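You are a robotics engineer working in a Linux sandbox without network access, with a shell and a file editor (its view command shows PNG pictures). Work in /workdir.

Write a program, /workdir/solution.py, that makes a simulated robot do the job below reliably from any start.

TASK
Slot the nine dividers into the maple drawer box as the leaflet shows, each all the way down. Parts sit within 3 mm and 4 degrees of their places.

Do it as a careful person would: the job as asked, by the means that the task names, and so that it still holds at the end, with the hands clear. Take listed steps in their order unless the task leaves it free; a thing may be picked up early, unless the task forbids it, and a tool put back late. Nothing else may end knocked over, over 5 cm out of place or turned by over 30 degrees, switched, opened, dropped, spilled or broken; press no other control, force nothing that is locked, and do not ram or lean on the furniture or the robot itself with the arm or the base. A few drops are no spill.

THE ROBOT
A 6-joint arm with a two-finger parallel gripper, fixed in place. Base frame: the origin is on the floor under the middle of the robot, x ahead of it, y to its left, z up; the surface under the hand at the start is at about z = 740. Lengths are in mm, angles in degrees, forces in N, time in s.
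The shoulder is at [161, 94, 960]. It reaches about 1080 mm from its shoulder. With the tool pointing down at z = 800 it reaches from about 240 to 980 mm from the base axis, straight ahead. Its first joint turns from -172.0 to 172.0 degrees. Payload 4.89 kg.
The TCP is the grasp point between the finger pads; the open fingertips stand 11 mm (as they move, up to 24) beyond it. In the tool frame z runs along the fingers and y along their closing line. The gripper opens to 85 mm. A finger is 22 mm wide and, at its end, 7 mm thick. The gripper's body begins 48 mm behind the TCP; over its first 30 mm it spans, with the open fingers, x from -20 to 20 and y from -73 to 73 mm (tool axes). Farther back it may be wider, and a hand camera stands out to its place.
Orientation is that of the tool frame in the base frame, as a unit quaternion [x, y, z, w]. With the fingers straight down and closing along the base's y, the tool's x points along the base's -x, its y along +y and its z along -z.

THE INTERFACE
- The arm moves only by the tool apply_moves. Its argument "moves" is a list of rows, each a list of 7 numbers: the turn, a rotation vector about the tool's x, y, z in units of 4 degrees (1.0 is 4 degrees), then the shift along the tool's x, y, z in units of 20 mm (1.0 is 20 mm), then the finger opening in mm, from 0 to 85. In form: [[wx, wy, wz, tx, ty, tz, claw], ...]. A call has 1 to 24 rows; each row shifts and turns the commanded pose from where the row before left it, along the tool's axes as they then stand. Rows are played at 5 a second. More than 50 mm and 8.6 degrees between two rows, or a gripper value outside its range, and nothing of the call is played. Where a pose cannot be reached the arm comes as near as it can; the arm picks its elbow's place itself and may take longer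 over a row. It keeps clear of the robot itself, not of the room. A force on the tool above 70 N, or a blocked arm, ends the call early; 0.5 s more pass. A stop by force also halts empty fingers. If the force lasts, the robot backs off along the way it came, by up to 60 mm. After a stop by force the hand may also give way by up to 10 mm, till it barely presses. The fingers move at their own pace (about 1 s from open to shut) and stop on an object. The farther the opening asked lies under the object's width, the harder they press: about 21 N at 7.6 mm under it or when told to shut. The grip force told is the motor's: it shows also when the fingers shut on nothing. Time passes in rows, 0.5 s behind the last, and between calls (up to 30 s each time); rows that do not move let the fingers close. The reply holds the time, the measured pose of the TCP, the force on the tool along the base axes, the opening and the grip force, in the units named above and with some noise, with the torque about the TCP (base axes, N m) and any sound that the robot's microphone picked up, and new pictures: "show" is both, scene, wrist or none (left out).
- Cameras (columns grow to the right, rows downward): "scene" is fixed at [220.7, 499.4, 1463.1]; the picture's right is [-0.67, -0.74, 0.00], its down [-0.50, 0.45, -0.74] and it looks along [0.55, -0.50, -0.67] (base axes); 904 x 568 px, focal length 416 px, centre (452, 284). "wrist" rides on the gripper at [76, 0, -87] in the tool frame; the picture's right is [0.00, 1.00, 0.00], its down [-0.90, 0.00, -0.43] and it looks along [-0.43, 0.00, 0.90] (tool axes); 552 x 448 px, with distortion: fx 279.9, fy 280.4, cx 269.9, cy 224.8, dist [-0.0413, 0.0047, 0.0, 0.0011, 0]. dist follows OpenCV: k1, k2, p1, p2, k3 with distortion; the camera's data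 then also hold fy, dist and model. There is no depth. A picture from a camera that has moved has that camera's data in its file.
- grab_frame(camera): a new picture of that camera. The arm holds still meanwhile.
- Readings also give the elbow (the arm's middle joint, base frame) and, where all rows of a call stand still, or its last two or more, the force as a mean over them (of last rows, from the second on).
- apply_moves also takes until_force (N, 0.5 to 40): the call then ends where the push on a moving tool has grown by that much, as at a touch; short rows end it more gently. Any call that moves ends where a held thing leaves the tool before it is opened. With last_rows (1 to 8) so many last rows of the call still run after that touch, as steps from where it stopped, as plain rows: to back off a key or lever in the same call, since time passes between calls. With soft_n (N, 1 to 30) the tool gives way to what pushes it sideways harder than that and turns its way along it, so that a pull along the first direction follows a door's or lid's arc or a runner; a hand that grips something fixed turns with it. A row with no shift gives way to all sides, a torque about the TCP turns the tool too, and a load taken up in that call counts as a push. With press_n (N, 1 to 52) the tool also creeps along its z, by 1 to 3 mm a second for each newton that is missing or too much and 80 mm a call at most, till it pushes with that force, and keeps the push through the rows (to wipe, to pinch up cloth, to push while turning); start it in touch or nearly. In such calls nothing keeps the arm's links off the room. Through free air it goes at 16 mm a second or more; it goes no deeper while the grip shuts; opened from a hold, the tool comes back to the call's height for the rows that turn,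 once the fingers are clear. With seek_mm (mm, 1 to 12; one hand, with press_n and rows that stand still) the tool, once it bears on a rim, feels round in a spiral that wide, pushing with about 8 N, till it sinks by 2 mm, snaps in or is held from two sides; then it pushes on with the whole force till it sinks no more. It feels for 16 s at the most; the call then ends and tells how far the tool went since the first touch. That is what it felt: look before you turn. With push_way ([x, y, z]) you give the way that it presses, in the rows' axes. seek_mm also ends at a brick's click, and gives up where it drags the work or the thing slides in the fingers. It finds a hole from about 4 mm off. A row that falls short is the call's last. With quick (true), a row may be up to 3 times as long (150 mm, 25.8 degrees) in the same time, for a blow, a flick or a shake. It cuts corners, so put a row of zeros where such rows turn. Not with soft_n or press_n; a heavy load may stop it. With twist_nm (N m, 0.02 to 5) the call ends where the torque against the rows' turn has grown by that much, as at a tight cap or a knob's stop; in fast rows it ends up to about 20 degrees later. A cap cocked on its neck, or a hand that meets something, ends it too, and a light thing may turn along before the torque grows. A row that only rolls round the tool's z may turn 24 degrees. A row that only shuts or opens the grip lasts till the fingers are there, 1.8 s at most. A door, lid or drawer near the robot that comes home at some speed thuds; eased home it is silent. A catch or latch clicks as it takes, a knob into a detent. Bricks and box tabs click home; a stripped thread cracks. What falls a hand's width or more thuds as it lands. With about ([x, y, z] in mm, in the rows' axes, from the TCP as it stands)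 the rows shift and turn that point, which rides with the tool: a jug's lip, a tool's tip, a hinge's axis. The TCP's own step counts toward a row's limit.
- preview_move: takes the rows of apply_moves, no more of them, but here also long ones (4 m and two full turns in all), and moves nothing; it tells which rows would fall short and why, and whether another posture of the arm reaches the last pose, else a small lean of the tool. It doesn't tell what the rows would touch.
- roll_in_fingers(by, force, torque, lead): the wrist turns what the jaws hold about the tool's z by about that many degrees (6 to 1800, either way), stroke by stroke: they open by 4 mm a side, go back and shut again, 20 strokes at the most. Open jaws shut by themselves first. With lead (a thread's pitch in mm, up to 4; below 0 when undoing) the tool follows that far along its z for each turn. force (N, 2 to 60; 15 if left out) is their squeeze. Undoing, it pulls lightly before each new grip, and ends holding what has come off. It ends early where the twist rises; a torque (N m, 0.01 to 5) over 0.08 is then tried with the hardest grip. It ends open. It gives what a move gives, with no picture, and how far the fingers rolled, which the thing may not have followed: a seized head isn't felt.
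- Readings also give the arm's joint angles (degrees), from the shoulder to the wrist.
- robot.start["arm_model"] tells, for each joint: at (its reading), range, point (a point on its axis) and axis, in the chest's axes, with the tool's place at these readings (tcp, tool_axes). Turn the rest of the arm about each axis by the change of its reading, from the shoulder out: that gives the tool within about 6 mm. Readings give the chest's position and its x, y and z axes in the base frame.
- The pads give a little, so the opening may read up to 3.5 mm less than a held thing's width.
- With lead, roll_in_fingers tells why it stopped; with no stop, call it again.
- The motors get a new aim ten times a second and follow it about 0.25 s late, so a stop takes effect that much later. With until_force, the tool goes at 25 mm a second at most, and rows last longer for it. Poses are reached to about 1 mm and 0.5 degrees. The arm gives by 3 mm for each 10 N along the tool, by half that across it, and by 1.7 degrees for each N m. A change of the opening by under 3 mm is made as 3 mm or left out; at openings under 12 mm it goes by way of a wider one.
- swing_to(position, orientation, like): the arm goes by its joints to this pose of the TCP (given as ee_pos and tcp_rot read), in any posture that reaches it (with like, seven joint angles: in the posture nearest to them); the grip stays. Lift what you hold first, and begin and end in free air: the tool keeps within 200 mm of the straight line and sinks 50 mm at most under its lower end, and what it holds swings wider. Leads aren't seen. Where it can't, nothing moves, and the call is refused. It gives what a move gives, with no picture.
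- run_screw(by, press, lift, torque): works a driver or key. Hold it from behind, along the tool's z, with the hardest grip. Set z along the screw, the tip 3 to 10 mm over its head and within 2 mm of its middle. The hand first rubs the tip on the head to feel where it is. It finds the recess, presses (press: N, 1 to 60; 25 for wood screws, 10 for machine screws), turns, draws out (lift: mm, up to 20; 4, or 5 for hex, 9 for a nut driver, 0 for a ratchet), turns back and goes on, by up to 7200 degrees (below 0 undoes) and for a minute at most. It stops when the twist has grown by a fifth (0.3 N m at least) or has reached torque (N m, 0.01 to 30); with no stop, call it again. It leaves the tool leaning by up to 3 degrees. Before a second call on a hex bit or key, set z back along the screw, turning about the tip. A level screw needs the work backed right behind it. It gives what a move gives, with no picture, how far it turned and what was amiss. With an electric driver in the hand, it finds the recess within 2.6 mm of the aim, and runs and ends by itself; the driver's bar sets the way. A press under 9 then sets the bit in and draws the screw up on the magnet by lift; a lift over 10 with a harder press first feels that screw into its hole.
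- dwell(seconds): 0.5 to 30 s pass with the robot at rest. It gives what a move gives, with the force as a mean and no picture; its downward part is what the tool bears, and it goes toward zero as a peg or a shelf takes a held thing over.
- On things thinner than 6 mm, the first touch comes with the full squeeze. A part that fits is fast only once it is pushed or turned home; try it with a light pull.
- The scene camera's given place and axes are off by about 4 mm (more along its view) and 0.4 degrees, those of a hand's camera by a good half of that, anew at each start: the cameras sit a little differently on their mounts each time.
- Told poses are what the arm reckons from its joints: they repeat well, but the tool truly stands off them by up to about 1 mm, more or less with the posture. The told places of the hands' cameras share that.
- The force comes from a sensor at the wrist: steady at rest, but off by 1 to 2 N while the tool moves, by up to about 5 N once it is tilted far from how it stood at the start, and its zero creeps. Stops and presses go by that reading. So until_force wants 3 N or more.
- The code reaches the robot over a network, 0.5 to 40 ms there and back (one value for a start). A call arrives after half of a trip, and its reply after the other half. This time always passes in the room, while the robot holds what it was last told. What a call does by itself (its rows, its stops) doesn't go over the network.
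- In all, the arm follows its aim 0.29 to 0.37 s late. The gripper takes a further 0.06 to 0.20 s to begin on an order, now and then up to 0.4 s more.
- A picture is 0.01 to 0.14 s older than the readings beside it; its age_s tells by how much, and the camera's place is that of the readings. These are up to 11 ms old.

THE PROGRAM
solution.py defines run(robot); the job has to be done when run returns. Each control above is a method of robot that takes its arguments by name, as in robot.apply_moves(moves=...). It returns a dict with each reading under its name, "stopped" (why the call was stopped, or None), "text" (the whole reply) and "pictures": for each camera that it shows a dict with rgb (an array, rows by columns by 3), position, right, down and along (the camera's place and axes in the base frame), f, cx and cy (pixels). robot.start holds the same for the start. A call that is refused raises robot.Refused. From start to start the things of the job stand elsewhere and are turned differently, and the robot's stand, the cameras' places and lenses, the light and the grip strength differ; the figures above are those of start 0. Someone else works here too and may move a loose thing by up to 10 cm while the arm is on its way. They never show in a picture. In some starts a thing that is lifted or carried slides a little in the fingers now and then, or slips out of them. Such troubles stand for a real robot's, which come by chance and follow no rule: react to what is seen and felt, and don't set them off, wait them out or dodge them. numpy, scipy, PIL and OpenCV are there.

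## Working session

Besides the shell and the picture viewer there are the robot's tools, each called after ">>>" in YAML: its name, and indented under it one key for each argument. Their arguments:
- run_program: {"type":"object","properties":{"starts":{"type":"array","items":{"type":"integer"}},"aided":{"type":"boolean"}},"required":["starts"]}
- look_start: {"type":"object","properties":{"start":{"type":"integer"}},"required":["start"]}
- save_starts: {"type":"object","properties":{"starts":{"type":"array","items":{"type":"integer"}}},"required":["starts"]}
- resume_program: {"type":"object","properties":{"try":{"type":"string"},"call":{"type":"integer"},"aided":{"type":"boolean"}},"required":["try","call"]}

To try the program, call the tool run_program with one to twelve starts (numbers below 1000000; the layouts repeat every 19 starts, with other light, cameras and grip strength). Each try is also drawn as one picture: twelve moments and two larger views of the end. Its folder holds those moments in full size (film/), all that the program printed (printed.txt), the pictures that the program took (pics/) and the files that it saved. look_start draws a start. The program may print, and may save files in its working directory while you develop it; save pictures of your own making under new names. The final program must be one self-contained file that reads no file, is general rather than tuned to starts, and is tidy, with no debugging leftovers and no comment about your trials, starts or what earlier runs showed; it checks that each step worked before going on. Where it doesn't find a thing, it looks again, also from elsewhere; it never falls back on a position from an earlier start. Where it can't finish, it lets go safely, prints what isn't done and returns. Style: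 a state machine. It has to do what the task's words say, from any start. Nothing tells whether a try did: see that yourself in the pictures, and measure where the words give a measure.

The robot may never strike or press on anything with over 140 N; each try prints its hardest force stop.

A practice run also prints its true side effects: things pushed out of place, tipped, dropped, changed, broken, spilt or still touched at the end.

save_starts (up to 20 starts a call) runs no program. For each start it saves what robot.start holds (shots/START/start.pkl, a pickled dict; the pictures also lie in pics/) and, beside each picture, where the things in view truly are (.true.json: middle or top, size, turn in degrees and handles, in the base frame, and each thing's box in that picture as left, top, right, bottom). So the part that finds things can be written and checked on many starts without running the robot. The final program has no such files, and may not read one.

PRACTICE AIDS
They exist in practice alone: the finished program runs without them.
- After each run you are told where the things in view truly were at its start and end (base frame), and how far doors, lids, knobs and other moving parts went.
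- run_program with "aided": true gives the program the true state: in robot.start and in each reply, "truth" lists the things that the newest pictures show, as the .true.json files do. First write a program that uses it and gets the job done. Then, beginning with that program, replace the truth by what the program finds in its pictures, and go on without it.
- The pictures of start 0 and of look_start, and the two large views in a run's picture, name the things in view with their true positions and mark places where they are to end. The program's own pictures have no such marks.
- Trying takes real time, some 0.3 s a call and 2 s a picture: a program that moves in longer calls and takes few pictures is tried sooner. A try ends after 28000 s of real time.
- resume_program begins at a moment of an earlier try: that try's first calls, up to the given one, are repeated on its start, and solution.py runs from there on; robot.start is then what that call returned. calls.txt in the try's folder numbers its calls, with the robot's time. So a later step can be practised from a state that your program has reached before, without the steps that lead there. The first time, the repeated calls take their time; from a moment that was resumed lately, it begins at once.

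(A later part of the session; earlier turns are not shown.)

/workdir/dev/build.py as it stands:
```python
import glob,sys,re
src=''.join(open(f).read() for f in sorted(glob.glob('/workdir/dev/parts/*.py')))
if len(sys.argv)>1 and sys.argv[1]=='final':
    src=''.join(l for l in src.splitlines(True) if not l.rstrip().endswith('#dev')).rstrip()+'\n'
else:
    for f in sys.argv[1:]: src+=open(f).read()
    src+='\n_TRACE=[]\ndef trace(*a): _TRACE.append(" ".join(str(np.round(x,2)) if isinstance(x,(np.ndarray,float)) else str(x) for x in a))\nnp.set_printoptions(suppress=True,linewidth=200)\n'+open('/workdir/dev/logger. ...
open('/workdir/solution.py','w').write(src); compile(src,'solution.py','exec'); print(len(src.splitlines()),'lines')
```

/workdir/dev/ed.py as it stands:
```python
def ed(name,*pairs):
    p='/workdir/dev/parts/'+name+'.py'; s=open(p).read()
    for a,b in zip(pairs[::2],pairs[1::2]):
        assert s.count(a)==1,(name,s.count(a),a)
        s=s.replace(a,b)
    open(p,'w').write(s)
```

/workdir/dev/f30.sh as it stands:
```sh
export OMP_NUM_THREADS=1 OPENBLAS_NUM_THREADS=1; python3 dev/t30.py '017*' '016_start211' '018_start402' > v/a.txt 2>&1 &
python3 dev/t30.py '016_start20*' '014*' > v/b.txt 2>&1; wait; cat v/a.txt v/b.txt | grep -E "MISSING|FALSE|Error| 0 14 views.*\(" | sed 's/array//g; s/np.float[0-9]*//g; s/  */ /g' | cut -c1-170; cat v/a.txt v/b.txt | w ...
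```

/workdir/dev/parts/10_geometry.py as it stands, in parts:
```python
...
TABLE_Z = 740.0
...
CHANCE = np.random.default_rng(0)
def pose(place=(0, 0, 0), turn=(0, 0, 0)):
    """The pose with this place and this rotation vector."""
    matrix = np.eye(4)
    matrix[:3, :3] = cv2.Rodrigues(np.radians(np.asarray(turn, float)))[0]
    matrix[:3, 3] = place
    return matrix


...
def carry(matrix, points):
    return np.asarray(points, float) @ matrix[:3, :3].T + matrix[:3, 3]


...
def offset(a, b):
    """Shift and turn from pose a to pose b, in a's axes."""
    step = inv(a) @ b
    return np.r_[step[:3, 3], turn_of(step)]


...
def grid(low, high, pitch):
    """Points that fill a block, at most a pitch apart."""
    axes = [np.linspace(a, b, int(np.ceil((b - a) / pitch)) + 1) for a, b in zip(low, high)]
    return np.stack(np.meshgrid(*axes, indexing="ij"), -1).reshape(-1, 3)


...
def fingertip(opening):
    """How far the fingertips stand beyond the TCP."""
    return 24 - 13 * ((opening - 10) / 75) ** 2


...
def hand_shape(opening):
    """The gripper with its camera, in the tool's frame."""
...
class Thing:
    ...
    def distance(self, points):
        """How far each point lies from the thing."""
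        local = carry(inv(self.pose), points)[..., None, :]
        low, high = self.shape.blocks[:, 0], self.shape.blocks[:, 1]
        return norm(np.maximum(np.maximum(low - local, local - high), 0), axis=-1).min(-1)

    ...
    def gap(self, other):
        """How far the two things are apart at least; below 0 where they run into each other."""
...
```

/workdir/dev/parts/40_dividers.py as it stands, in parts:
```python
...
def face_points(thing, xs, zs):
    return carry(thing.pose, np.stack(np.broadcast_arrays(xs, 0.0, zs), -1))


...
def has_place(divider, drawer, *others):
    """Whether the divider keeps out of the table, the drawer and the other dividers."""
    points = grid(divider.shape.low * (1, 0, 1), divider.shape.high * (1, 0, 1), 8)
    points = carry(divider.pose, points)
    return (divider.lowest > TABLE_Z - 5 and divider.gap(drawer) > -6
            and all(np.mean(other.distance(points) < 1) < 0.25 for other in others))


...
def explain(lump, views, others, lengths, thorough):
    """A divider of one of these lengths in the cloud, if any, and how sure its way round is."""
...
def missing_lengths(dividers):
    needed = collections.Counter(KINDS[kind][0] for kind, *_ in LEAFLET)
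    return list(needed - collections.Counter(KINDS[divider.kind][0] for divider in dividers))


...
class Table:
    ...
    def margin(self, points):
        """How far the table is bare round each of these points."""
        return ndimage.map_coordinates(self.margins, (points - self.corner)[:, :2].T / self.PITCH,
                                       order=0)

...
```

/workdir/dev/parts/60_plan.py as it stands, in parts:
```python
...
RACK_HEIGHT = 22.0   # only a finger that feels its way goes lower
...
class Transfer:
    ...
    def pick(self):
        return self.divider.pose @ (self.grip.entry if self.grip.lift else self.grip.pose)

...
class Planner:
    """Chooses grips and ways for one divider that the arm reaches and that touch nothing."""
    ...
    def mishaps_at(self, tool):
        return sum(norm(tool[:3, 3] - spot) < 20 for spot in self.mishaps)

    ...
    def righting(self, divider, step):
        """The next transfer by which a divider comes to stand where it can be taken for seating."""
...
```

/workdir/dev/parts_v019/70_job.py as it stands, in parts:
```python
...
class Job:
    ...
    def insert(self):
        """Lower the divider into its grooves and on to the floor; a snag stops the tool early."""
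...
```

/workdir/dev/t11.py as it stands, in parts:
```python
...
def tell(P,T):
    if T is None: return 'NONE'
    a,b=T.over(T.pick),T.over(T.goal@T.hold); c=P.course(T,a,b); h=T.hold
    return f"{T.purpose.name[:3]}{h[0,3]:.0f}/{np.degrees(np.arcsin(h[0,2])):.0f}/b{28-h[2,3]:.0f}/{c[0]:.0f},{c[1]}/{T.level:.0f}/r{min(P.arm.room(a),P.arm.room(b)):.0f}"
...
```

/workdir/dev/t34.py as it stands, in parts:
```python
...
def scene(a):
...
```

```bash
cd /workdir; export OMP_NUM_THREADS=1 OPENBLAS_NUM_THREADS=1; python3 - <<'E'
import sys; sys.path.insert(0,'dev')
from ed import ed
ed('40_dividers','''    points = grid(divider.shape.low * (1, 0, 1), divider.shape.high * (1, 0, 1), 8)
    points = carry(divider.pose, points)
    return (divider.lowest > TABLE_Z - 5 and divider.gap(drawer) > -6
''','''    inner = (divider.shape.high - 6) * (1, 0, 1)
    points = carry(divider.pose, grid(-inner, inner, 8))
    return (points[:, 2].min() > TABLE_Z and np.mean(drawer.distance(points) == 0) < 0.05
''')
E
rm -f v/scene_019_start502*; python3 dev/t34.py 019_start502:8 2>&1 | sed 's/array//g; s/  */ /g'
cat > dev/t37.py <<'E'
from t34 import *
arm,table,dr,known,found,stands=scene('019_start509:24')
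O=dr.pose[:3,3]
for d in found:
    print(offset(dr.pose,d.pose).round())
    for z in (-40,40): print(z,table.margin(face_points(d,np.arange(-40,41,10),z)))
u=np.arange(-260,120,5); v=np.arange(-520,-240,5)
for b in v[::-1][::2]: print(f'{b:5}',''.join('.' if m>0 else '#' for m in table.margin(np.array([O+(a,b,0) for a in u]))))
E
python3 dev/t37.py
```

```text
019_start502:8 short [ 19. -274. 57. 23. -39. -8.] axes [ 0.78 -0.25 0.58 0. 0.92 0.4 -0.63 -0.31 0.71] way [0. 0. 1.] spots [([-191., -521., 90.]), ([-191., -551., 90.]), ([-189., 343., 90.])]
 outline {'hand': 256, 'up': 624, 'reach': 40, 'ok': 30, 'hand way': 1, 'back': 1}
 edge {'up': 1188, 'hand': 324}
 scoop {'hand': 14}
 STA40/0/b10/9,0/118/r36 [-105. -355. 33. -0. 0. -0.] 5 s
[-182. -403.    3.  -73.   62.  -62.]
-40 [15.   14.14 15.   15.   14.14 15.   15.   14.14 15.  ]
40 [10. 10.  5.  0.  0.  0.  0.  0.  5.]
[ -37. -319.    3.  -90.  -12.   12.]
-40 [14.14 14.14 11.18 15.   14.14 15.   11.18  7.07  0.  ]
40 [14.14  7.07 10.    7.07 10.   15.   11.18 10.    7.07]
 -245 ........................####################################################
 -255 .........................###################################################
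 -265 ...................................................####.....................
 -275 ............................................................................
 -285 ...............................................#######......................
 -295 ......................................################......................
 -305 ...................................####################.....................
 -315 ...................................####################.....................
 -325 ...................................#####################....................
 -335 .........................#......###########################.....##..........
 -345 ........................######################.......##############.........
 -355 ..............#####.....###......#######..............####.....#####........
 -365 .........###########....###......####.................#####....#####........
 -375 ..........###########...###......####.................#####....#####........
 -385 ..........###########..####......####.................#####....#####........
 -395 ..........#################......####.................#####....#####........
 -405 ...........################......####.................#####....#####........
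 -415 ...........################......####.................#####....#####........
 -425 ...........################......####.................####.....#####........
 -435 ............#############...................................................
 -445 .............##########.....................................................
 -455 .............#..............................................................
 -465 ............................................................................
 -475 ............................................................................
 -485 ............................................................................
 -495 ............................................................................
 -505 #...........................................................................
 -515 #...........................................................................
```

```bash
cd /workdir; export OMP_NUM_THREADS=1 OPENBLAS_NUM_THREADS=1; python3 - <<'E'
import sys; sys.path.insert(0,'dev')
from ed import ed
ed('60_plan','''                low = TABLE_Z + RACK_HEIGHT - Thing(hand_shape(grip.opening), pick).lowest
                cost = grip.cost + max(0, low) / 8 + 6 * self.mishaps_at(pick) + pick[0, 0] / 2
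''','''                cost = grip.cost + self.risk(pick, grip.opening) + pick[0, 0] / 2
''',
'''    def ways_out(self, divider):''','''    def risk(self, tool, opening):
        """What speaks against a grip here: earlier mishaps, and fingertips down among the racks."""
        low = max(0, TABLE_Z + RACK_HEIGHT - Thing(hand_shape(opening), tool).lowest)
        tips = np.array([(x, y, 1) for x in (-1, 1) for y in (-1, 1)])
        tips = carry(tool, tips * (11, opening / 2 + 8, fingertip(opening)))
        return 6 * self.mishaps_at(tool) + low * (0.125 + np.mean(self.table.margin(tips) == 0))

    def ways_out(self, divider):''',
'''                                for far in (25, 45, 70) for turn in range(0, 360, 45)))''',
'''                                for far in (25, 45, 70) for turn in 45 * CHANCE.permutation(8)))''')
ed('70_job','PATIENCE = 16 ','PATIENCE = 24 ')
E
python3 - <<'E'
import sys; sys.path.insert(0,'dev')
from t34 import *
arm,table,dr,known,found,stands=scene('019_start509:24')
d=found[0]; P=Planner(arm,table,dr,known+found[1:],stands,[]); T=P.righting(d,7); print(tell(P,T),offset(dr.pose,T.pick))
E
(timeout 1500 python3 dev/t30.py '017*' '016_start211' '018_start402' > v/a.txt 2>&1 &) ; (timeout 1500 python3 dev/t30.py '019_start50[1359]' '019_start512' '016_start208'  > v/b.txt 2>&1 &) ; sleep 540; wc -l v/a.txt v/b.txt
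```

```text
LAY-30/0/b28/-100,0/94/r32 [-187.21 -373.73   19.42 -137.57  115.34    0.19]
   55 v/a.txt
   66 v/b.txt
  121 total
```

```bash
cd /workdir; sleep 120; pgrep -fa t30 | wc -l; cat v/a.txt v/b.txt | grep -E "MISSING|FALSE|Error| 0 14 views.*\(" | sed 's/array//g; s/np.float[0-9]*//g; s/  */ /g' | cut -c1-190; wc -l v/a.txt v/b.txt
```

```text
0
016_start211 0 14 views 0 + 9 OK 12 s [('medium', ([-35., 340., 33., 0., -0., -0.]), (0.5))] 
016_start211 2 14 views 0 + 9 OK 22 s [('first long', ([-217., -28., 34., 13., 13., 89.]), (0.5))] ('FALSE', [('first long', ([-217., -28., 34., 13., 13., 89.]))]) 
018_start402 5 14 views 1 + 8 OK 8 s [('second long', ([ 65., 292., 85., -179., 1., 4.]), (3.7))] ('FALSE', [('full', ([-34., 291., 41., -2., -0., -0.]))]) 
018_start402 7 14 views 1 + 8 OK 6 s [('second long', ([ 65., 292., 85., -179., 1., 4.]), (3.6))] ('FALSE', [('medium', ([-33., 338., 34., -6., -0., 0.]))]) 
019_start503 9 14 views 4 + 4 MISSING 6 s [(385, ([-193., 391., 27.]))]
019_start509 0 14 views 0 + 9 OK 14 s [('short', ([ 45., -410., 32., -1., 0., -0.]), (0.6))] 
019_start509 7 14 views 6 + 3 OK 7 s [('short', ([ -8., -303., 3., -91., 3., -3.]), (0.9)), ('short', ([-179., -403., 19., -98., 84., -42.]), (0.6))] ('FALSE', [('short', ([-179., -403., 19.
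   55 v/a.txt
   74 v/b.txt
  129 total
```

```bash
cd /workdir; export OMP_NUM_THREADS=1 OPENBLAS_NUM_THREADS=1; (python3 dev/t30.py 016_start211:2 018_start402:5 -v | sed 's/array//g; s/  */ /g' | grep -E "True True True|views" | cut -c1-150 > v/a1.txt &); python3 dev/t30.py 019_start503:9 019_start509:7 -v | sed 's/array//g; s/  */ /g' | grep -E "True True True|views|181" | cut -c1-150; sleep 15; cat v/a1.txt; python3 dev/t28.py 016_start211 2 | cut -c1-220;  cp v/t.png v/t1.png; python3 dev/t28.py 019_start503 9 1 | cut -c1-220;
```

```text
guess False 0.82 97.0 [ 44.45 -409.9 33.37 -0.68 0.07 -0.12] True True True 2
guess False 0.81 97.0 [-105.34 -354.32 33.55 0. -179.81 0.05] True True True 2
guess False 0.82 97.0 [ 44.53 -354.58 33.43 -0.14 -179.88 0.05] True True True 2
guess False 0.82 97.0 [-105.48 -409.45 33.55 179.51 -0.35 0.37] True True True 2
guess True 0.38 181.0 [-189.38 397.61 -17.13 -73.63 71.12 63.42] False False False 1
guess True 0.45 181.0 [-188.32 392.83 19.29 53.95 44.67 -75.98] False False False 1
guess True 0.43 181.0 [-188.49 391.91 19.76 -88.54 81.98 50.3 ] False False False 1
guess True 0.4 181.0 [-186.94 378.4 4.13 -86.66 -93.28 -59.89] False False False 1
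019_start503 9 14 views 4 + 4 MISSING 6 s [(385, ([-193., 391., 27.]))]
guess False 0.82 97.0 [ -8.12 -302.5 2.6 4.23 126.55 123.8 ] True True True 1
guess True 0.85 97.0 [-182.05 -403.27 3.18 -63.76 -76.5 76.55] True True True 1
019_start509 7 14 views 6 + 3 OK 7 s [('short', ([ -8., -303., 3., -91., 3., -3.]), np.float32(0.9)), ('short', ([-182., -403., 3., -73., 62., -61.]),
14 views 0 known 27 s
FOUND long divider [-15.68  -0.2   75.05] -90.0 90 [72. 78.] [('first long', array([-15.75,   0.11,  77.13,  72.88,  72.97,  66.84]), np.float32(3.706797))]
[]
14 views 4 known 6 s
MISSED medium cross divider [-192.05  464.88   28.35] 90.0 0 [ 0. 56.] []
[(385, array([-193.,  391.,   27.]))]
```

View /workdir/v/t.png

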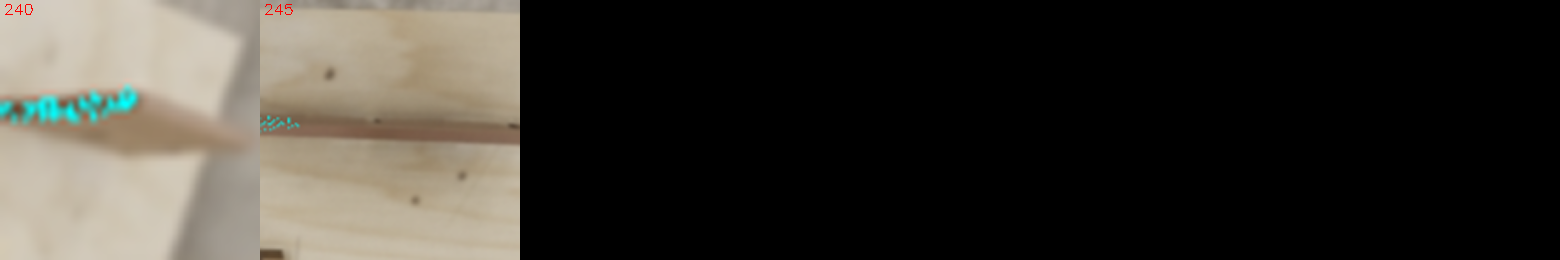

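```bash
cd /workdir; export OMP_NUM_THREADS=1 OPENBLAS_NUM_THREADS=1; cat v/a1.txt | cut -c1-120; python3 - <<'E'
import sys; sys.path.insert(0,'dev')
from ed import ed
ed('40_dividers','def explain(lump, views, others, lengths, thorough):','def explain(lump, views, others, lengths, thorough, least):',
'share > 0.55 and is_whole','share > least and is_whole',
'''    found, tried = {}, collections.Counter()
''','''    attempts = (False, 0.62), (True, 0.62), (False, 0.55), (True, 0.55)
    found, tried = {}, collections.Counter()
''',
'''        attempt = min((tried[len(lump)] for lump in lumps), default=3)
        if attempt == 3:
''','''        attempt = min((tried[len(lump)] for lump in lumps), default=len(attempts))
        if attempt == len(attempts):
''',
'''                lengths = missing_lengths([*known, *found])
                found |= explain(lump, views, [drawer, *known, *found], lengths, attempt > 0)
''','''                others, lengths = [drawer, *known, *found], missing_lengths([*known, *found])
                found |= explain(lump, views, others, lengths, *attempts[attempt])
''')
E
(timeout 1500 python3 dev/t30.py '016_start211' '018_start402' 019_start506:8 019_start502:8 > v/a.txt 2>&1 &) ; timeout 570 python3 dev/t30.py '019_start5*:0' '019_start512' '016_start208'  > v/b.txt 2>&1; cat v/a.txt v/b.txt | grep -E "MISSING|FALSE|Error| 0 14 views.*\(" | sed 's/array//g; s/np.float[0-9]*//g; s/  */ /g' | cut -c1-190; wc -l v/a.txt v/b.txt
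```

```text
guess False 0.53 446.0 [-19.32 -2.67 61.59 42.55 -42.4 -82.52] True True True 4
guess False 0.81 250.0 [-35.24 289.53 33.52 0.14 1.4 179.96] True True True 4
guess False 0.8 446.0 [-209. -0.21 33.37 -0.07 0.06 90.01] True True True 3
guess False 0.86 97.0 [ 44.96 -355.36 33.27 -0.04 -179.96 0.81] True True True 3
guess False 0.81 97.0 [-104.87 -355.46 33.1 -0.05 -179.96 1.1 ] True True True 3
guess False 0.47 446.0 [-20.79 1.5 58.65 -98.31 98.18 -44.6 ] True True True 3
guess False 0.87 181.0 [ -35.22 340.32 33.68 -0.03 -179.96 -1.48] True True True 3
guess False 0.82 97.0 [ 45.16 -410.57 33.16 178.81 -0.05 0.11] True True True 3
guess False 0.83 97.0 [-104.81 -410.33 33.1 179.31 -0.29 0. ] True True True 3
guess False 0.78 181.0 [ -35.1 390.22 33.58 -0.04 -179.95 -1.47] True True True 2
guess False 0.55 446.0 [-19.39 0.9 61.89 -42.33 -42.35 82.64] True True True 1
guess False 0.31 446.0 [-29.74 -0.14 77.09 24.17 -24.67 -87.65] True True True 1
guess True 0.91 446.0 [-15.78 0.59 77.21 72.89 73.01 66.79] True True True 1
016_start211 2 14 views 0 + 9 OK 26 s [('first long', ([-16., 0., 77., 73., 73., 67.]), np.float32(3.7))] 
guess False 0.65 446.0 [ 64.81 292.09 84.74 -179.07 0.66 4.38] True True True 4
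guess False 0.77 97.0 [ 45.24 -411.64 33.44 -0.3 3.91 179.91] True True True 3
guess False 0.8 97.0 [-105.19 -411.03 33.48 -0.37 1.93 179.9 ] True True True 3
guess False 0.67 181.0 [ -38.31 340.72 33.44 -179.96 -0.06 -0.51] True True True 3
guess False 0.75 181.0 [-35.23 391.39 33.8 -0. 179.83 2.84] True True True 3
guess False 0.76 97.0 [ 44.84 -355.67 33.41 0.12 179.69 0.08] True True True 2
guess False 0.74 97.0 [-105.16 -356.05 33.17 0.21 -179.91 1.24] True True True 2
guess False 0.69 250.0 [ -33.31 290.35 38.03 0.18 -177.84 -1.22] True True True 1
018_start402 5 14 views 1 + 8 OK 6 s [('second long', ([ 65., 292., 85., -179., 1., 4.]), np.float32(3.7))] 
FileNotFoundError: [Errno 2] No such file or directory: 'runs/019_start5*/log.pkl'
  0 v/a.txt
  7 v/b.txt
  7 total
```

```bash
cd /workdir; export OMP_NUM_THREADS=1 OPENBLAS_NUM_THREADS=1; timeout 570 python3 dev/t30.py $(for s in 501 502 503 504 505 506 507 508 509 510 511; do echo 019_start$s:0; done) '019_start512' '016_start208'  > v/b.txt 2>&1; cat v/a.txt v/b.txt | grep -E "MISSING|FALSE|Error| 0 14 views.*\(" | sed 's/array//g; s/np.float[0-9]*//g; s/  */ /g' | cut -c1-190; wc -l v/a.txt v/b.txt; pgrep -fa t30
```

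```text
016_start211 0 14 views 0 + 9 OK 10 s [('medium', ([-35., 340., 33., 1., -0., -0.]), (0.5))] 
019_start509 0 14 views 0 + 9 OK 15 s [('short', ([ 45., -410., 32., -0., 0., -0.]), (0.5))] 
016_start208 8 14 views 1 + 8 OK 5 s ('FALSE', [('second long', ([39., 1., 40., -5., -7., 90.]))]) 
  25 v/a.txt
  28 v/b.txt
  53 total
10296 timeout 1500 python3 dev/t30.py 016_start211 018_start402 019_start506:8 019_start502:8
```

```bash
cd /workdir; sleep 20; tail -3 v/a.txt | cut -c1-150; python3 dev/build.py dev/x_drop.py; rm -rf runs/00[1-9]_* runs/01[0-2]_*/log.pkl
```

```text
018_start402 7 14 views 1 + 8 OK 6 s [('second long', array([  65.,  292.,   85., -179.,    1.,    4.]), np.float32(3.6))]  
018_start402 8 18 views 1 + 8 OK 29 s [('second long', array([  65.,  292.,   85., -179.,    1.,    4.]), np.float32(3.5))]  
018_start402 9 14 views 1 + 8 OK 6 s [('second long', array([  65.,  292.,   85., -179.,    1.,    4.]), np.float32(3.7))]  
1976 lines
```

>>> run_program:
  starts: [601,602,603,604,605,606,607,608,609,610,611,612]
  aided: true

```text
start 601: the program ran to its end; ended at 722 s after 265 calls; force stops 0; side effects: none; picture: runs/020_start601/film.png
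truly, at the start (base frame, mm): long divider middle [562.0, 160.0, 773.0], turned -90.0 degrees; long divider middle [526.0, 160.0, 773.0], turned 90.0 degrees; full cross divider middle [700.0, 450.0, 773.0], turned 0.0 degrees; medium cross divider middle [700.0, 500.0, 773.0], turned 0.0 degrees; medium cross divider middle [700.0, 550.0, 773.0], turned 0.0 degrees; short cross divider middle [630.0, -195.0, 773.0], turned 0.0 degrees; short cross divider middle [630.0, -250.0, 773.0], turned 0.0 degrees; short cross divider middle [780.0, -195.0, 773.0], turned 0.0 degrees; short cross divider middle [780.0, -250.0, 773.0], turned 0.0 degrees; maple drawer box middle [735.0, 132.0, 789.0], turned -90.0 degrees
truly, at the end (base frame, mm): long divider middle [694.0, 160.0, 780.0], turned -90.0 degrees; long divider middle [777.0, 160.0, 780.0], turned -90.0 degrees; full cross divider middle [735.0, 305.0, 780.0], turned 0.0 degrees; medium cross divider middle [770.0, 15.0, 780.0], turned 180.0 degrees; medium cross divider middle [701.0, 220.0, 780.0], turned 0.0 degrees; short cross divider middle [812.0, 90.0, 780.0], turned -180.0 degrees; short cross divider middle [812.0, 172.0, 780.0], turned 180.0 degrees; short cross divider middle [659.0, 48.0, 780.0], turned 0.0 degrees; short cross divider middle [659.0, 130.0, 780.0], turned 0.0 degrees; maple drawer box middle [735.0, 132.0, 789.0], turned -90.0 degrees
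drops {1: ('carry', 0.58), 6: ('align', 0.76), 7: ('lift', 0.73)}
LOST 1 SEAT 111.3 [-23.  -3. 166.] None 0.0
LET FALL at align 6
LOST 7 SEAT 419.0 [-104. -411.  165.] None 0.0
LOST 8 SEAT 533.0 [-104. -356.  166.] stopped in row 6: the held thi 0.0
LAY 8 short [ -44. -382.   15.   90.   16.   -6.] 
STAND 8 short [ -50. -246.  101.   90.    0.    0.] scoop
All nine dividers are seated.
cpu 68 MB 293

start 602: the program ran to its end; ended at 1526 s after 500 calls; force stops 0; side effects: none; picture: runs/020_start602/film.png
truly, at the start (base frame, mm): long divider middle [512.0, 110.0, 773.0], turned -90.0 degrees; long divider middle [476.0, 110.0, 773.0], turned 90.0 degrees; full cross divider middle [650.0, 400.0, 773.0], turned 0.0 degrees; medium cross divider middle [650.0, 450.0, 773.0], turned 0.0 degrees; medium cross divider middle [650.0, 500.0, 773.0], turned 0.0 degrees; short cross divider middle [580.0, -245.0, 773.0], turned 0.0 degrees; short cross divider middle [580.0, -300.0, 773.0], turned 0.0 degrees; short cross divider middle [730.0, -245.0, 773.0], turned 0.0 degrees; short cross divider middle [730.0, -300.0, 773.0], turned 0.0 degrees
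truly, at the end (base frame, mm): long divider middle [644.0, 109.0, 780.0], turned -90.0 degrees; long divider middle [727.0, 110.0, 780.0], turned -90.0 degrees; full cross divider middle [685.0, 255.0, 780.0], turned 0.0 degrees; medium cross divider middle [720.0, -36.0, 780.0], turned -180.0 degrees; medium cross divider middle [651.0, 170.0, 780.0], turned 0.0 degrees; short cross divider middle [580.0, -245.0, 773.0], turned 0.0 degrees; short cross divider middle [580.0, -300.0, 773.0], turned 0.0 degrees; short cross divider middle [731.0, -245.0, 773.0], turned 0.0 degrees; short cross divider middle [611.0, 117.0, 755.0], turned 91.0 degrees; maple drawer box middle [685.0, 82.0, 789.0], turned -90.0 degrees; shelf liner carton middle [1090.0, -430.0, 780.0], turned -83.0 degrees; leaflet middle [1043.0, 78.0, 873.0], turned -93.0 degrees
drops {0: ('carry', 0.3), 5: ('carry', 0.79)}
LOST 0 SEAT 81.5 [-60.  -3. 164.] None 0.0
LAY 0 first long [-77.  -0.  77.  72.  72.  67.] 
STAND 0 first long [ -50. -246.  101.   90.   -0.   -0.] scoop
SNAG 0 53.1
SNAG 4 57.1
LOST 5 SEAT 460.3 [-77. -29. 164.] None 0.0
SNAG 5 6.1
SNAG 5 6.3
SNAG 5 6.4
SNAG 5 6.6
TAKE BACK 5
SNAG 5 54.5
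SNAG 5 24.1
SNAG 5 6.4
SNAG 5 6.8
TAKE BACK 5
SNAG 5 6.7
SNAG 5 6.7
SNAG 5 53.6
SNAG 5 25.0
TAKE BACK 5
SNAG 5 6.2
SNAG 5 6.5
SNAG 5 6.9
SNAG 5 6.3
TAKE BACK 5
SNAG 5 6.8
SNAG 5 23.6
SNAG 5 6.7
SNAG 5 6.2
TAKE BACK 5
SNAG 5 6.7
SNAG 5 6.2
SNAG 5 6.7
SNAG 5 24.4
TAKE BACK 5
TAKE BACK 5
Not done: not seated are short, short, short, short.
cpu 234 MB 303

start 603: the program ran to its end; ended at 683 s after 261 calls; force stops 0; side effects: none; picture: runs/020_start603/film.png
truly, at the start (base frame, mm): long divider middle [562.0, 60.0, 773.0], turned -90.0 degrees; long divider middle [526.0, 60.0, 773.0], turned 90.0 degrees; full cross divider middle [700.0, 350.0, 773.0], turned 0.0 degrees; medium cross divider middle [700.0, 400.0, 773.0], turned 0.0 degrees; medium cross divider middle [700.0, 450.0, 773.0], turned 0.0 degrees; short cross divider middle [630.0, -295.0, 773.0], turned 0.0 degrees; short cross divider middle [630.0, -350.0, 773.0], turned 0.0 degrees; short cross divider middle [780.0, -295.0, 773.0], turned 0.0 degrees; short cross divider middle [780.0, -350.0, 773.0], turned 0.0 degrees; maple drawer box middle [735.0, 32.0, 789.0], turned -90.0 degrees
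truly, at the end (base frame, mm): long divider middle [693.0, 60.0, 780.0], turned -90.0 degrees; long divider middle [777.0, 60.0, 780.0], turned -90.0 degrees; full cross divider middle [735.0, 205.0, 780.0], turned 0.0 degrees; medium cross divider middle [770.0, -85.0, 780.0], turned 180.0 degrees; medium cross divider middle [700.0, 120.0, 780.0], turned 0.0 degrees; short cross divider middle [812.0, -10.0, 780.0], turned -180.0 degrees; short cross divider middle [812.0, 71.0, 780.0], turned -180.0 degrees; short cross divider middle [659.0, -53.0, 780.0], turned 0.0 degrees; short cross divider middle [658.0, 29.0, 780.0], turned 0.0 degrees; maple drawer box middle [735.0, 32.0, 789.0], turned -90.0 degrees; leaflet middle [1058.0, 168.0, 873.0], turned -98.0 degrees
drops {2: ('align', 0.22), 5: ('carry', 0.85), 8: ('carry', 0.77)}
SNAG 1 39.0
LET FALL at align 2
LOST 5 SEAT 301.1 [-79. -30. 165.] None 0.0
STAND 5 short [-70. -40.  85.  -4. -38.  -2.] 
LOST 8 SEAT 519.6 [ 60. -91. 163.] None 0.0
LAY 8 short [ 78. -86.  73.  55.  81.  87.] 
STAND 8 short [ -50. -238.  101.   -0. -127. -127.] scoop
All nine dividers are seated.
cpu 74 MB 310

start 604: the program ran to its end; ended at 1324 s after 453 calls; force stops 0; side effects: none; picture: runs/020_start604/film.png
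truly, at the start (base frame, mm): long divider middle [612.0, 60.0, 773.0], turned -90.0 degrees; long divider middle [576.0, 60.0, 773.0], turned 90.0 degrees; full cross divider middle [750.0, 350.0, 773.0], turned 0.0 degrees; medium cross divider middle [750.0, 400.0, 773.0], turned 0.0 degrees; medium cross divider middle [750.0, 450.0, 773.0], turned 0.0 degrees; short cross divider middle [680.0, -295.0, 773.0], turned 0.0 degrees; short cross divider middle [680.0, -350.0, 773.0], turned 0.0 degrees; short cross divider middle [830.0, -295.0, 773.0], turned 0.0 degrees; short cross divider middle [830.0, -350.0, 773.0], turned 0.0 degrees
truly, at the end (base frame, mm): long divider middle [744.0, 60.0, 780.0], turned -90.0 degrees; long divider middle [827.0, 60.0, 780.0], turned -90.0 degrees; full cross divider middle [785.0, 205.0, 780.0], turned 0.0 degrees; medium cross divider middle [820.0, -85.0, 780.0], turned -180.0 degrees; short cross divider middle [680.0, -295.0, 773.0], turned 0.0 degrees; short cross divider middle [682.0, -349.0, 773.0], turned 0.0 degrees; short cross divider middle [703.0, -23.0, 755.0], turned 89.0 degrees; maple drawer box middle [785.0, 32.0, 789.0], turned -90.0 degrees
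drops {6: ('carry', 0.69), 7: ('lift', 0.3)}
LOST 6 SEAT 279.4 [ -76. -113.  165.] None 0.0
SNAG 6 7.0
SNAG 6 6.7
SNAG 6 7.0
SNAG 6 7.6
TAKE BACK 6
SNAG 6 7.2
SNAG 6 28.5
SNAG 6 59.5
SNAG 6 24.9
TAKE BACK 6
SNAG 6 7.4
SNAG 6 7.2
SNAG 6 6.9
SNAG 6 26.5
TAKE BACK 6
SNAG 6 57.7
SNAG 6 7.1
SNAG 6 7.3
SNAG 6 6.9
TAKE BACK 6
SNAG 6 25.3
SNAG 6 26.9
SNAG 6 6.8
SNAG 6 7.1
TAKE BACK 6
SNAG 6 6.8
SNAG 6 6.8
SNAG 6 7.3
SNAG 6 25.6
TAKE BACK 6
TAKE BACK 6
Not done: not seated are short, short, short.
cpu 158 MB 301

start 605: the program ran to its end; ended at 624 s after 236 calls; force stops 0; side effects: none; picture: runs/020_start605/film.png
truly, at the start (base frame, mm): long divider middle [512.0, 110.0, 773.0], turned -90.0 degrees; long divider middle [476.0, 110.0, 773.0], turned 90.0 degrees; full cross divider middle [650.0, 400.0, 773.0], turned 0.0 degrees; medium cross divider middle [650.0, 450.0, 773.0], turned 0.0 degrees; medium cross divider middle [650.0, 500.0, 773.0], turned 0.0 degrees; short cross divider middle [580.0, -245.0, 773.0], turned 0.0 degrees; short cross divider middle [580.0, -300.0, 773.0], turned 0.0 degrees; short cross divider middle [730.0, -245.0, 773.0], turned 0.0 degrees; short cross divider middle [730.0, -300.0, 773.0], turned 0.0 degrees; maple drawer box middle [685.0, 82.0, 789.0], turned -90.0 degrees
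truly, at the end (base frame, mm): long divider middle [643.0, 110.0, 780.0], turned -90.0 degrees; long divider middle [727.0, 110.0, 780.0], turned -90.0 degrees; full cross divider middle [685.0, 255.0, 780.0], turned 0.0 degrees; medium cross divider middle [719.0, -35.0, 780.0], turned 180.0 degrees; medium cross divider middle [650.0, 170.0, 780.0], turned 0.0 degrees; short cross divider middle [762.0, 40.0, 780.0], turned 180.0 degrees; short cross divider middle [762.0, 121.0, 780.0], turned 180.0 degrees; short cross divider middle [608.0, -2.0, 780.0], turned 0.0 degrees; short cross divider middle [608.0, 79.0, 780.0], turned 0.0 degrees; maple drawer box middle [685.0, 82.0, 789.0], turned -90.0 degrees
drops {8: ('carry', 0.46)}
LOST 1 SEAT 101.9 [-209.    7.  166.] stopped in row 6: the held thi 0.0
SNAG 4 56.0
SNAG 7 52.7
SNAG 7 58.1
LOST 8 SEAT 431.7 [   0. -188.  163.] None 0.0
LAY 8 short [  -5. -191.   48.   35.   84.   36.] 
STAND 8 short [ -50. -246.  101.   90.   -0.    0.] scoop
All nine dividers are seated.
cpu 64 MB 292

start 606: the program ran to its end; ended at 1045 s after 320 calls; force stops 0; side effects: org cross6 on the floor; picture: runs/020_start606/film.png
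truly, at the start (base frame, mm): long divider middle [712.0, 60.0, 773.0], turned -90.0 degrees; long divider middle [676.0, 60.0, 773.0], turned 90.0 degrees; full cross divider middle [850.0, 350.0, 773.0], turned 0.0 degrees; medium cross divider middle [850.0, 400.0, 773.0], turned 0.0 degrees; medium cross divider middle [850.0, 450.0, 773.0], turned 0.0 degrees; short cross divider middle [780.0, -295.0, 773.0], turned 0.0 degrees; short cross divider middle [780.0, -350.0, 773.0], turned 0.0 degrees; short cross divider middle [930.0, -295.0, 773.0], turned 0.0 degrees; short cross divider middle [930.0, -350.0, 773.0], turned 0.0 degrees
truly, at the end (base frame, mm): long divider middle [843.0, 60.0, 780.0], turned -90.0 degrees; long divider middle [927.0, 60.0, 780.0], turned -90.0 degrees; full cross divider middle [885.0, 205.0, 780.0], turned 0.0 degrees; medium cross divider middle [919.0, -85.0, 780.0], turned -180.0 degrees; medium cross divider middle [850.0, 120.0, 780.0], turned 0.0 degrees; short cross divider middle [962.0, 72.0, 780.0], turned 180.0 degrees; short cross divider middle [809.0, -52.0, 780.0], turned 0.0 degrees; short cross divider middle [809.0, 29.0, 780.0], turned 0.0 degrees
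drops {4: ('align', 0.67), 5: ('carry', 0.7)}
LET FALL at align 4
LOST 5 SEAT 296.4 [-58. -48. 165.] None 0.0
LAY 5 short [-75. -45.  46. -82. -39. -23.] 
STAND 8 short [ -50. -238.  101.  -90.    0.    0.] scoop
LOST 8 SEAT 553.7 [-102. -335.  164.] stopped in row 5: the held thi 0.0
Not done: not seated are short.
cpu 149 MB 366

start 607: the program ran to its end; ended at 2002 s after 633 calls; force stops 0; side effects: none; picture: runs/020_start607/film.png
truly, at the start (base frame, mm): long divider middle [712.0, 160.0, 773.0], turned -90.0 degrees; long divider middle [676.0, 160.0, 773.0], turned 90.0 degrees; full cross divider middle [850.0, 450.0, 773.0], turned 0.0 degrees; medium cross divider middle [850.0, 500.0, 773.0], turned 0.0 degrees; medium cross divider middle [850.0, 550.0, 773.0], turned 0.0 degrees; short cross divider middle [780.0, -195.0, 773.0], turned 0.0 degrees; short cross divider middle [780.0, -250.0, 773.0], turned 0.0 degrees; short cross divider middle [930.0, -195.0, 773.0], turned 0.0 degrees; short cross divider middle [930.0, -250.0, 773.0], turned 0.0 degrees
truly, at the end (base frame, mm): long divider middle [843.0, 159.0, 780.0], turned -90.0 degrees; long divider middle [926.0, 159.0, 780.0], turned -90.0 degrees; full cross divider middle [884.0, 305.0, 780.0], turned 0.0 degrees; medium cross divider middle [850.0, 219.0, 780.0], turned 0.0 degrees; short cross divider middle [780.0, -196.0, 773.0], turned 0.0 degrees; short cross divider middle [809.0, 47.0, 780.0], turned 0.0 degrees; maple drawer box middle [885.0, 131.0, 789.0], turned -90.0 degrees
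drops {1: ('align', 0.2), 3: ('carry', 0.77), 7: ('carry', 0.83)}
LET FALL at align 1
SNAG 2 33.4
LOST 3 SEAT 238.6 [-63.  60. 143.] None 6.4
TAKE BACK 3
CAUGHT on the way back [ -0.  -0. -30.] [-1.3 -0.4 -1. ]
STAND 3 medium [-31.  66.  90.  10.   7.   0.] 
CAUGHT 3 [0. 0. 1.] [-0.  0.  1.] 6.0 [-0.4 -0.4  0.2]
CAUGHT 3 [ 0.1 -0.2  1. ] [-0.  0.  1.] 6.0 [-1.6  0.   0.2]
STAND 3 medium [-31.  66.  90.  11.   7.   0.] 
CAUGHT 3 [0. 0. 1.] [-1.  0.  1.] 6.0 [-2.6 -1.  -0.4]
CAUGHT 3 [ 0.1 -0.2  1. ] [-0.  0.  1.] 6.0 [-4.6 -0.2 -0.5]
STAND 3 medium [-31.  67.  90.  10.   7.  -0.] 
CAUGHT 3 [0. 0. 1.] [0. 0. 1.] 6.0 [-1.5 -0.3 -0.8]
CAUGHT 3 [ 0.1 -0.2  1. ] [0. 0. 1.] 6.0 [-0.7 -0.4 -1.3]
STAND 3 medium [-31.  67.  90.  11.   7.  -0.] 
CAUGHT 3 [0. 0. 1.] [ 0. -0.  5.] 6.0 [-1.3  0.  -1.3]
LOST 7 SEAT 818.0 [ 66. -12. 164.] None 0.0
SNAG 7 57.4
SNAG 7 6.4
SNAG 7 57.4
SNAG 7 53.5
TAKE BACK 7
SNAG 7 52.9
SNAG 7 6.1
SNAG 7 59.5
SNAG 7 6.4
TAKE BACK 7
SNAG 7 58.2
SNAG 7 6.7
SNAG 7 6.6
SNAG 7 6.4
TAKE BACK 7
SNAG 7 58.8
SNAG 7 6.4
SNAG 7 6.3
SNAG 7 6.3
TAKE BACK 7
SNAG 7 6.2
SNAG 7 6.8
SNAG 7 59.0
SNAG 7 7.1
TAKE BACK 7
SNAG 7 58.8
SNAG 7 6.1
SNAG 7 6.4
SNAG 7 5.9
TAKE BACK 7
TAKE BACK 7
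Not done: not seated are short, short.
cpu 399 MB 316

start 608: the program ran to its end; ended at 804 s after 291 calls; force stops 0; side effects: none; picture: runs/020_start608/film.png
truly, at the start (base frame, mm): long divider middle [562.0, 110.0, 773.0], turned -90.0 degrees; long divider middle [526.0, 110.0, 773.0], turned 90.0 degrees; full cross divider middle [700.0, 400.0, 773.0], turned 0.0 degrees; medium cross divider middle [700.0, 450.0, 773.0], turned 0.0 degrees; medium cross divider middle [700.0, 500.0, 773.0], turned 0.0 degrees; short cross divider middle [630.0, -245.0, 773.0], turned 0.0 degrees; short cross divider middle [630.0, -300.0, 773.0], turned 0.0 degrees; short cross divider middle [780.0, -245.0, 773.0], turned 0.0 degrees; short cross divider middle [780.0, -300.0, 773.0], turned 0.0 degrees
truly, at the end (base frame, mm): long divider middle [693.0, 110.0, 780.0], turned -90.0 degrees; long divider middle [777.0, 110.0, 780.0], turned -90.0 degrees; full cross divider middle [736.0, 256.0, 780.0], turned 0.0 degrees; medium cross divider middle [770.0, -35.0, 780.0], turned 180.0 degrees; medium cross divider middle [701.0, 170.0, 780.0], turned 0.0 degrees; short cross divider middle [812.0, 122.0, 780.0], turned -180.0 degrees; short cross divider middle [659.0, -2.0, 780.0], turned 0.0 degrees; short cross divider middle [659.0, 80.0, 780.0], turned 0.0 degrees; short cross divider middle [812.0, 40.0, 780.0], turned 180.0 degrees; maple drawer box middle [735.0, 82.0, 789.0], turned -90.0 degrees; leaflet middle [1076.0, 32.0, 873.0], turned -107.0 degrees
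drops {1: ('align', 0.45), 5: ('carry', 0.45), 6: ('lift', 0.97)}
LET FALL at align 1
NUDGE 1 second long [42. -0. 70.  2. -3. 90.] 15 [0. 0. 0.]
NUDGE 1 second long [42. -0. 70.  2. -3. 90.] 15 [0. 0. 0.]
LOST 5 SEAT 412.7 [ -46. -126.  165.] None 0.0
LAY 5 short [ -16. -181.   48.   86.   35.  -35.] 
LOST 6 SEAT 553.3 [-104. -409.  141.] None 0.0
LAY 8 short [ -50. -246.  101.  -90.    0.   -0.] 
STAND 8 short [ -50. -238.  101.  -90.   -0.   -0.] scoop
All nine dividers are seated.
cpu 91 MB 313

start 609: the program ran to its end; ended at 654 s after 241 calls; force stops 0; side effects: none; picture: runs/020_start609/film.png
truly, at the start (base frame, mm): long divider middle [662.0, 10.0, 773.0], turned -90.0 degrees; long divider middle [626.0, 10.0, 773.0], turned 90.0 degrees; full cross divider middle [800.0, 300.0, 773.0], turned 0.0 degrees; medium cross divider middle [800.0, 350.0, 773.0], turned 0.0 degrees; medium cross divider middle [800.0, 400.0, 773.0], turned 0.0 degrees; short cross divider middle [730.0, -345.0, 773.0], turned 0.0 degrees; short cross divider middle [730.0, -400.0, 773.0], turned 0.0 degrees; short cross divider middle [880.0, -345.0, 773.0], turned 0.0 degrees; short cross divider middle [880.0, -400.0, 773.0], turned 0.0 degrees; maple drawer box middle [835.0, -18.0, 789.0], turned -90.0 degrees
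truly, at the end (base frame, mm): long divider middle [793.0, 10.0, 780.0], turned -90.0 degrees; long divider middle [877.0, 10.0, 780.0], turned -90.0 degrees; full cross divider middle [835.0, 155.0, 780.0], turned 0.0 degrees; medium cross divider middle [869.0, -135.0, 780.0], turned 180.0 degrees; medium cross divider middle [801.0, 70.0, 780.0], turned 0.0 degrees; short cross divider middle [912.0, -61.0, 780.0], turned 180.0 degrees; short cross divider middle [912.0, 21.0, 780.0], turned 180.0 degrees; short cross divider middle [759.0, -102.0, 780.0], turned 0.0 degrees; short cross divider middle [759.0, -21.0, 780.0], turned 0.0 degrees; maple drawer box middle [835.0, -18.0, 789.0], turned -90.0 degrees; leaflet middle [1164.0, -61.0, 873.0], turned -94.0 degrees
drops {1: ('carry', 0.7), 4: ('lift', 0.23), 7: ('carry', 0.44)}
LOST 1 SEAT 110.1 [  5.  -6. 165.] None 0.0
SNAG 2 57.3
LOST 4 SEAT 276.8 [  6. 341. 141.] None 0.0
LOST 7 SEAT 449.8 [  -7. -181.  164.] None 0.0
STAND 7 short [ -20. -194.   94.  -29.   51.   78.] 
All nine dividers are seated.
cpu 69 MB 293

start 610: the program ran to its end; ended at 599 s after 218 calls; force stops 0; side effects: none; picture: runs/020_start610/film.png
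truly, at the start (base frame, mm): long divider middle [612.0, 160.0, 773.0], turned -90.0 degrees; long divider middle [576.0, 160.0, 773.0], turned 90.0 degrees; full cross divider middle [750.0, 450.0, 773.0], turned 0.0 degrees; medium cross divider middle [750.0, 500.0, 773.0], turned 0.0 degrees; medium cross divider middle [750.0, 550.0, 773.0], turned 0.0 degrees; short cross divider middle [680.0, -195.0, 773.0], turned 0.0 degrees; short cross divider middle [680.0, -250.0, 773.0], turned 0.0 degrees; short cross divider middle [830.0, -195.0, 773.0], turned 0.0 degrees; short cross divider middle [830.0, -250.0, 773.0], turned 0.0 degrees
truly, at the end (base frame, mm): long divider middle [744.0, 160.0, 780.0], turned -90.0 degrees; long divider middle [828.0, 160.0, 780.0], turned -90.0 degrees; full cross divider middle [786.0, 305.0, 780.0], turned 0.0 degrees; medium cross divider middle [820.0, 15.0, 780.0], turned 180.0 degrees; medium cross divider middle [751.0, 220.0, 780.0], turned 0.0 degrees; short cross divider middle [862.0, 90.0, 780.0], turned -180.0 degrees; short cross divider middle [862.0, 172.0, 780.0], turned -180.0 degrees; short cross divider middle [709.0, 47.0, 780.0], turned 0.0 degrees; short cross divider middle [709.0, 130.0, 780.0], turned 0.0 degrees; maple drawer box middle [785.0, 132.0, 789.0], turned -90.0 degrees; leaflet middle [1102.0, 170.0, 873.0], turned -104.0 degrees
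drops {0: ('lift', 0.62), 2: ('lift', 0.84), 4: ('lift', 0.36)}
LOST 0 SEAT 78.0 [-174.   -0.  165.] None 0.0
LOST 2 SEAT 221.3 [-113.  290.  141.] None 0.0
LOST 4 SEAT 354.2 [  7. 340. 141.] None 0.0
All nine dividers are seated.
cpu 62 MB 295

start 611: the program ran to its end; ended at 511 s after 182 calls; force stops 0; side effects: none; picture: runs/020_start611/film.png
truly, at the start (base frame, mm): long divider middle [512.0, 160.0, 773.0], turned -90.0 degrees; long divider middle [476.0, 160.0, 773.0], turned 90.0 degrees; full cross divider middle [650.0, 450.0, 773.0], turned 0.0 degrees; medium cross divider middle [650.0, 500.0, 773.0], turned 0.0 degrees; medium cross divider middle [650.0, 550.0, 773.0], turned 0.0 degrees; short cross divider middle [580.0, -195.0, 773.0], turned 0.0 degrees; short cross divider middle [580.0, -250.0, 773.0], turned 0.0 degrees; short cross divider middle [730.0, -195.0, 773.0], turned 0.0 degrees; short cross divider middle [730.0, -250.0, 773.0], turned 0.0 degrees; maple drawer box middle [685.0, 132.0, 789.0], turned -90.0 degrees
truly, at the end (base frame, mm): long divider middle [644.0, 160.0, 780.0], turned -90.0 degrees; long divider middle [727.0, 160.0, 780.0], turned -90.0 degrees; full cross divider middle [685.0, 305.0, 780.0], turned 0.0 degrees; medium cross divider middle [720.0, 15.0, 780.0], turned -180.0 degrees; medium cross divider middle [651.0, 221.0, 780.0], turned 0.0 degrees; short cross divider middle [762.0, 90.0, 780.0], turned 180.0 degrees; short cross divider middle [761.0, 172.0, 780.0], turned -180.0 degrees; short cross divider middle [610.0, 48.0, 780.0], turned 0.0 degrees; short cross divider middle [609.0, 130.0, 780.0], turned 0.0 degrees; maple drawer box middle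 [685.0, 132.0, 789.0], turned -90.0 degrees; leaflet middle [1074.0, 191.0, 873.0], turned -81.0 degrees
drops {0: ('carry', 0.72), 1: ('carry', 0.43)}
LOST 0 SEAT 83.5 [-42.  -2. 163.] None 0.0
LOST 1 SEAT 166.0 [-73.  -0. 164.] None 0.0
All nine dividers are seated.
cpu 62 MB 291

start 612: the program ran to its end; ended at 519 s after 192 calls; force stops 0; side effects: none; picture: runs/020_start612/film.png
truly, at the start (base frame, mm): long divider middle [662.0, 60.0, 773.0], turned -90.0 degrees; long divider middle [626.0, 60.0, 773.0], turned 90.0 degrees; full cross divider middle [800.0, 350.0, 773.0], turned 0.0 degrees; medium cross divider middle [800.0, 400.0, 773.0], turned 0.0 degrees; medium cross divider middle [800.0, 450.0, 773.0], turned 0.0 degrees; short cross divider middle [730.0, -295.0, 773.0], turned 0.0 degrees; short cross divider middle [730.0, -350.0, 773.0], turned 0.0 degrees; short cross divider middle [880.0, -295.0, 773.0], turned 0.0 degrees; short cross divider middle [880.0, -350.0, 773.0], turned 0.0 degrees
truly, at the end (base frame, mm): long divider middle [793.0, 60.0, 780.0], turned -90.0 degrees; long divider middle [877.0, 60.0, 780.0], turned -90.0 degrees; full cross divider middle [835.0, 205.0, 780.0], turned 0.0 degrees; medium cross divider middle [870.0, -85.0, 780.0], turned -180.0 degrees; medium cross divider middle [800.0, 121.0, 780.0], turned 0.0 degrees; short cross divider middle [912.0, -10.0, 780.0], turned -180.0 degrees; short cross divider middle [912.0, 72.0, 780.0], turned -180.0 degrees; short cross divider middle [759.0, -53.0, 780.0], turned 0.0 degrees; short cross divider middle [759.0, 30.0, 780.0], turned 0.0 degrees; maple drawer box middle [835.0, 32.0, 789.0], turned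 -90.0 degrees; leaflet middle [1158.0, 44.0, 873.0], turned -72.0 degrees
drops {0: ('lift', 0.22), 3: ('lift', 0.31)}
LOST 0 SEAT 77.1 [-174.    0.  165.] None 0.0
LOST 3 SEAT 245.5 [-77. 390. 141.] None 0.0
All nine dividers are seated.
cpu 53 MB 289
```

```bash
cd /workdir; for s in 602 604 607; do echo "#### $s"; grep -nE "^== SURVEY|^   short|lumps" runs/020_start$s/trace.txt | sed 's/array//g; s/  */ /g' | cut -c1-140 | grep -vE " short \[ ?-?[0-9.]+ -(35|40|41)[0-9.]+ 3[2-4]" | tail -7; done; echo; grep -n -B22 -A8 "^borne False" runs/020_start606/trace.txt | tail -42 | sed 's/array//g; s/  */ /g' | cut -c1-190
```

```text
#### 602
785:lumps []
847:== SURVEY 5 1452.6
859: short [-74.39 7.26 14.72 -67.67 -69.46 70.72] 1.7830429 | err [-0.1 -0.4 -0.7] rise 0/-50 yaw 91.0 tilt 90
862:lumps []
864:== SURVEY 5 1471.3
876: short [-74.34 7.34 14.82 -67.51 -69.41 70.73] 1.6955225 | err [-0. -0.3 -0.6] rise 0/-50 yaw 91.0 tilt 90
879:lumps []
#### 604
673:lumps []
735:== SURVEY 6 1254.8
746: short [-82.15 -83.33 15.55 -69.25 -68.24 67.98] 1.3228049 | err [-0.4 0.4 0.6] rise 1/-50 yaw 89.0 tilt 90
749:lumps []
751:== SURVEY 6 1272.3
762: short [-82.17 -83.33 15.38 -68.76 -67.92 68.21] 1.7370759 | err [-0.4 0.4 0.4] rise 1/-50 yaw 89.0 tilt 90
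765:lumps []
#### 607
927:lumps []
989:== SURVEY 7 1910.9
1000: short [92.08 20.62 15.28 67.44 69.66 70.96] 1.78422 | err [ 1.3 -0.5 -0.2] rise 0/-50 yaw 91.0 tilt 90
1002:lumps []
1004:== SURVEY 7 1927.4
1015: short [92.04 20.64 15.14 67.6 69.92 70.73] 1.7439771 | err [ 1.3 -0.5 -0.3] rise 0/-50 yaw 91.0 tilt 90
1017:lumps []

162-held [ 0.61 0.58 0.32 -0.14 0.02 0.15] 1.08 6.0 | err [-0.6 -0.1 0. ] rise 0/0 yaw 0.0 tilt 0
163:borne False [826.2 12. 903.9] 0.0 None []
164-== TAKE_BACK 5 296.4
165-== LOOK_ROUND 5 297.7
166-drawer [884.59 60.02 739.94 0. 0. -0. ] [-0.93 1.39 -1.07 0.06 0.2 -0.01] 14
167-== SURVEY 5 341.4
168-seated first long [0.09 0.23 0.92 0.09 0.36 0.52] 0.8
169-seated second long [0.09 0.12 0.89 0.09 0.6 0.3 ] 0.95
170-seated full [0.38 0.15 0.33 0.38 0.36 0.68] 0.79
171-seated medium [0.12 0.23 0.36 0.12 0.41 0.61] 0.88
--
285-locate [-0.42 0.04 0.89 0.21 -0.34 -0.1 ] 0.65 0.91 -0.01
286-== GRASP 8 507.7
287-at pick [-0.36 -0.35 0.34 0.11 -0.04 -0.35] [-2.82 0.09 -1.15] None
288-pinch 6.0 [-2.94 -2.33 6.75]
289-grasp 6.0 [-2.51 -0.24 -0.81]
290-== PULL_FREE 8 516.7
291-== CARRY 8 520.2
292-borne True [ 834.1 -156.7 891.7] 6.0 None []
293-borne True [ 780.1 -295.9 889.3] 6.0 None []
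294-== SET_DOWN 8 524.8
295-down 0.35 [ 0.3 -0.6 0.5] stopped in row 4: the force on the tool 
296-== RELEASE 8 529.4
297-== PLAN 8 534.5
298-plan SEAT short from [-104.9 -355.29 33.36 -0. -0. 0.01] hold [-12. 0. 18. 179.66 0. -10.99] to [ 76.5 -70. 40. 0. -0. 180. ] 118.0 0.0
299-== LOCATE 8 534.5
300-locate [-0.36 -0.09 -0.02 0.04 -0.02 0. ] 0.92 0.98 0.0
301-== GRASP 8 543.7
302-at pick [-0.42 0.42 0.02 0.08 0.1 0.01] [ 0.4 -0.61 0.36] None
303-grasp 6.0 [ 0.34 -0.45 0.37]
304-== CARRY 8 550.1
305-borne True [ 766.9 -295.6 903.9] 6.0 None []
306-held [ 0.8 -0.58 0.2 0.24 -0.11 -0.01] 1.09 6.0 | err [ 0.3 -0. 0.2] rise 0/0 yaw 0.0 tilt 0
307:borne False [ 782.5 -274.8 903.8] 0.0 stopped in row 5: the held thing left the tool; the commande ['heard: thud']
308-== TAKE_BACK 8 553.7
309-== LOOK_ROUND 8 555.0
310-drawer [884.69 59.89 739.52 0. 0. -0. ] [-0.82 1.12 -0.76 0.04 0.19 -0.01] 14
311-== SURVEY 8 604.6
312-seated first long [0.11 0.94 0.79 0.12 0.41 0.37] 0.88
313-seated second long [0.09 0.22 0.99 0.09 1.14 0.42] 0.95
314-seated full [0.37 0. 0.44 0.37 0.09 0.6 ] 0.8
315-seated medium [0.24 0.12 0.33 0.24 0.42 0.69] 0.89
```

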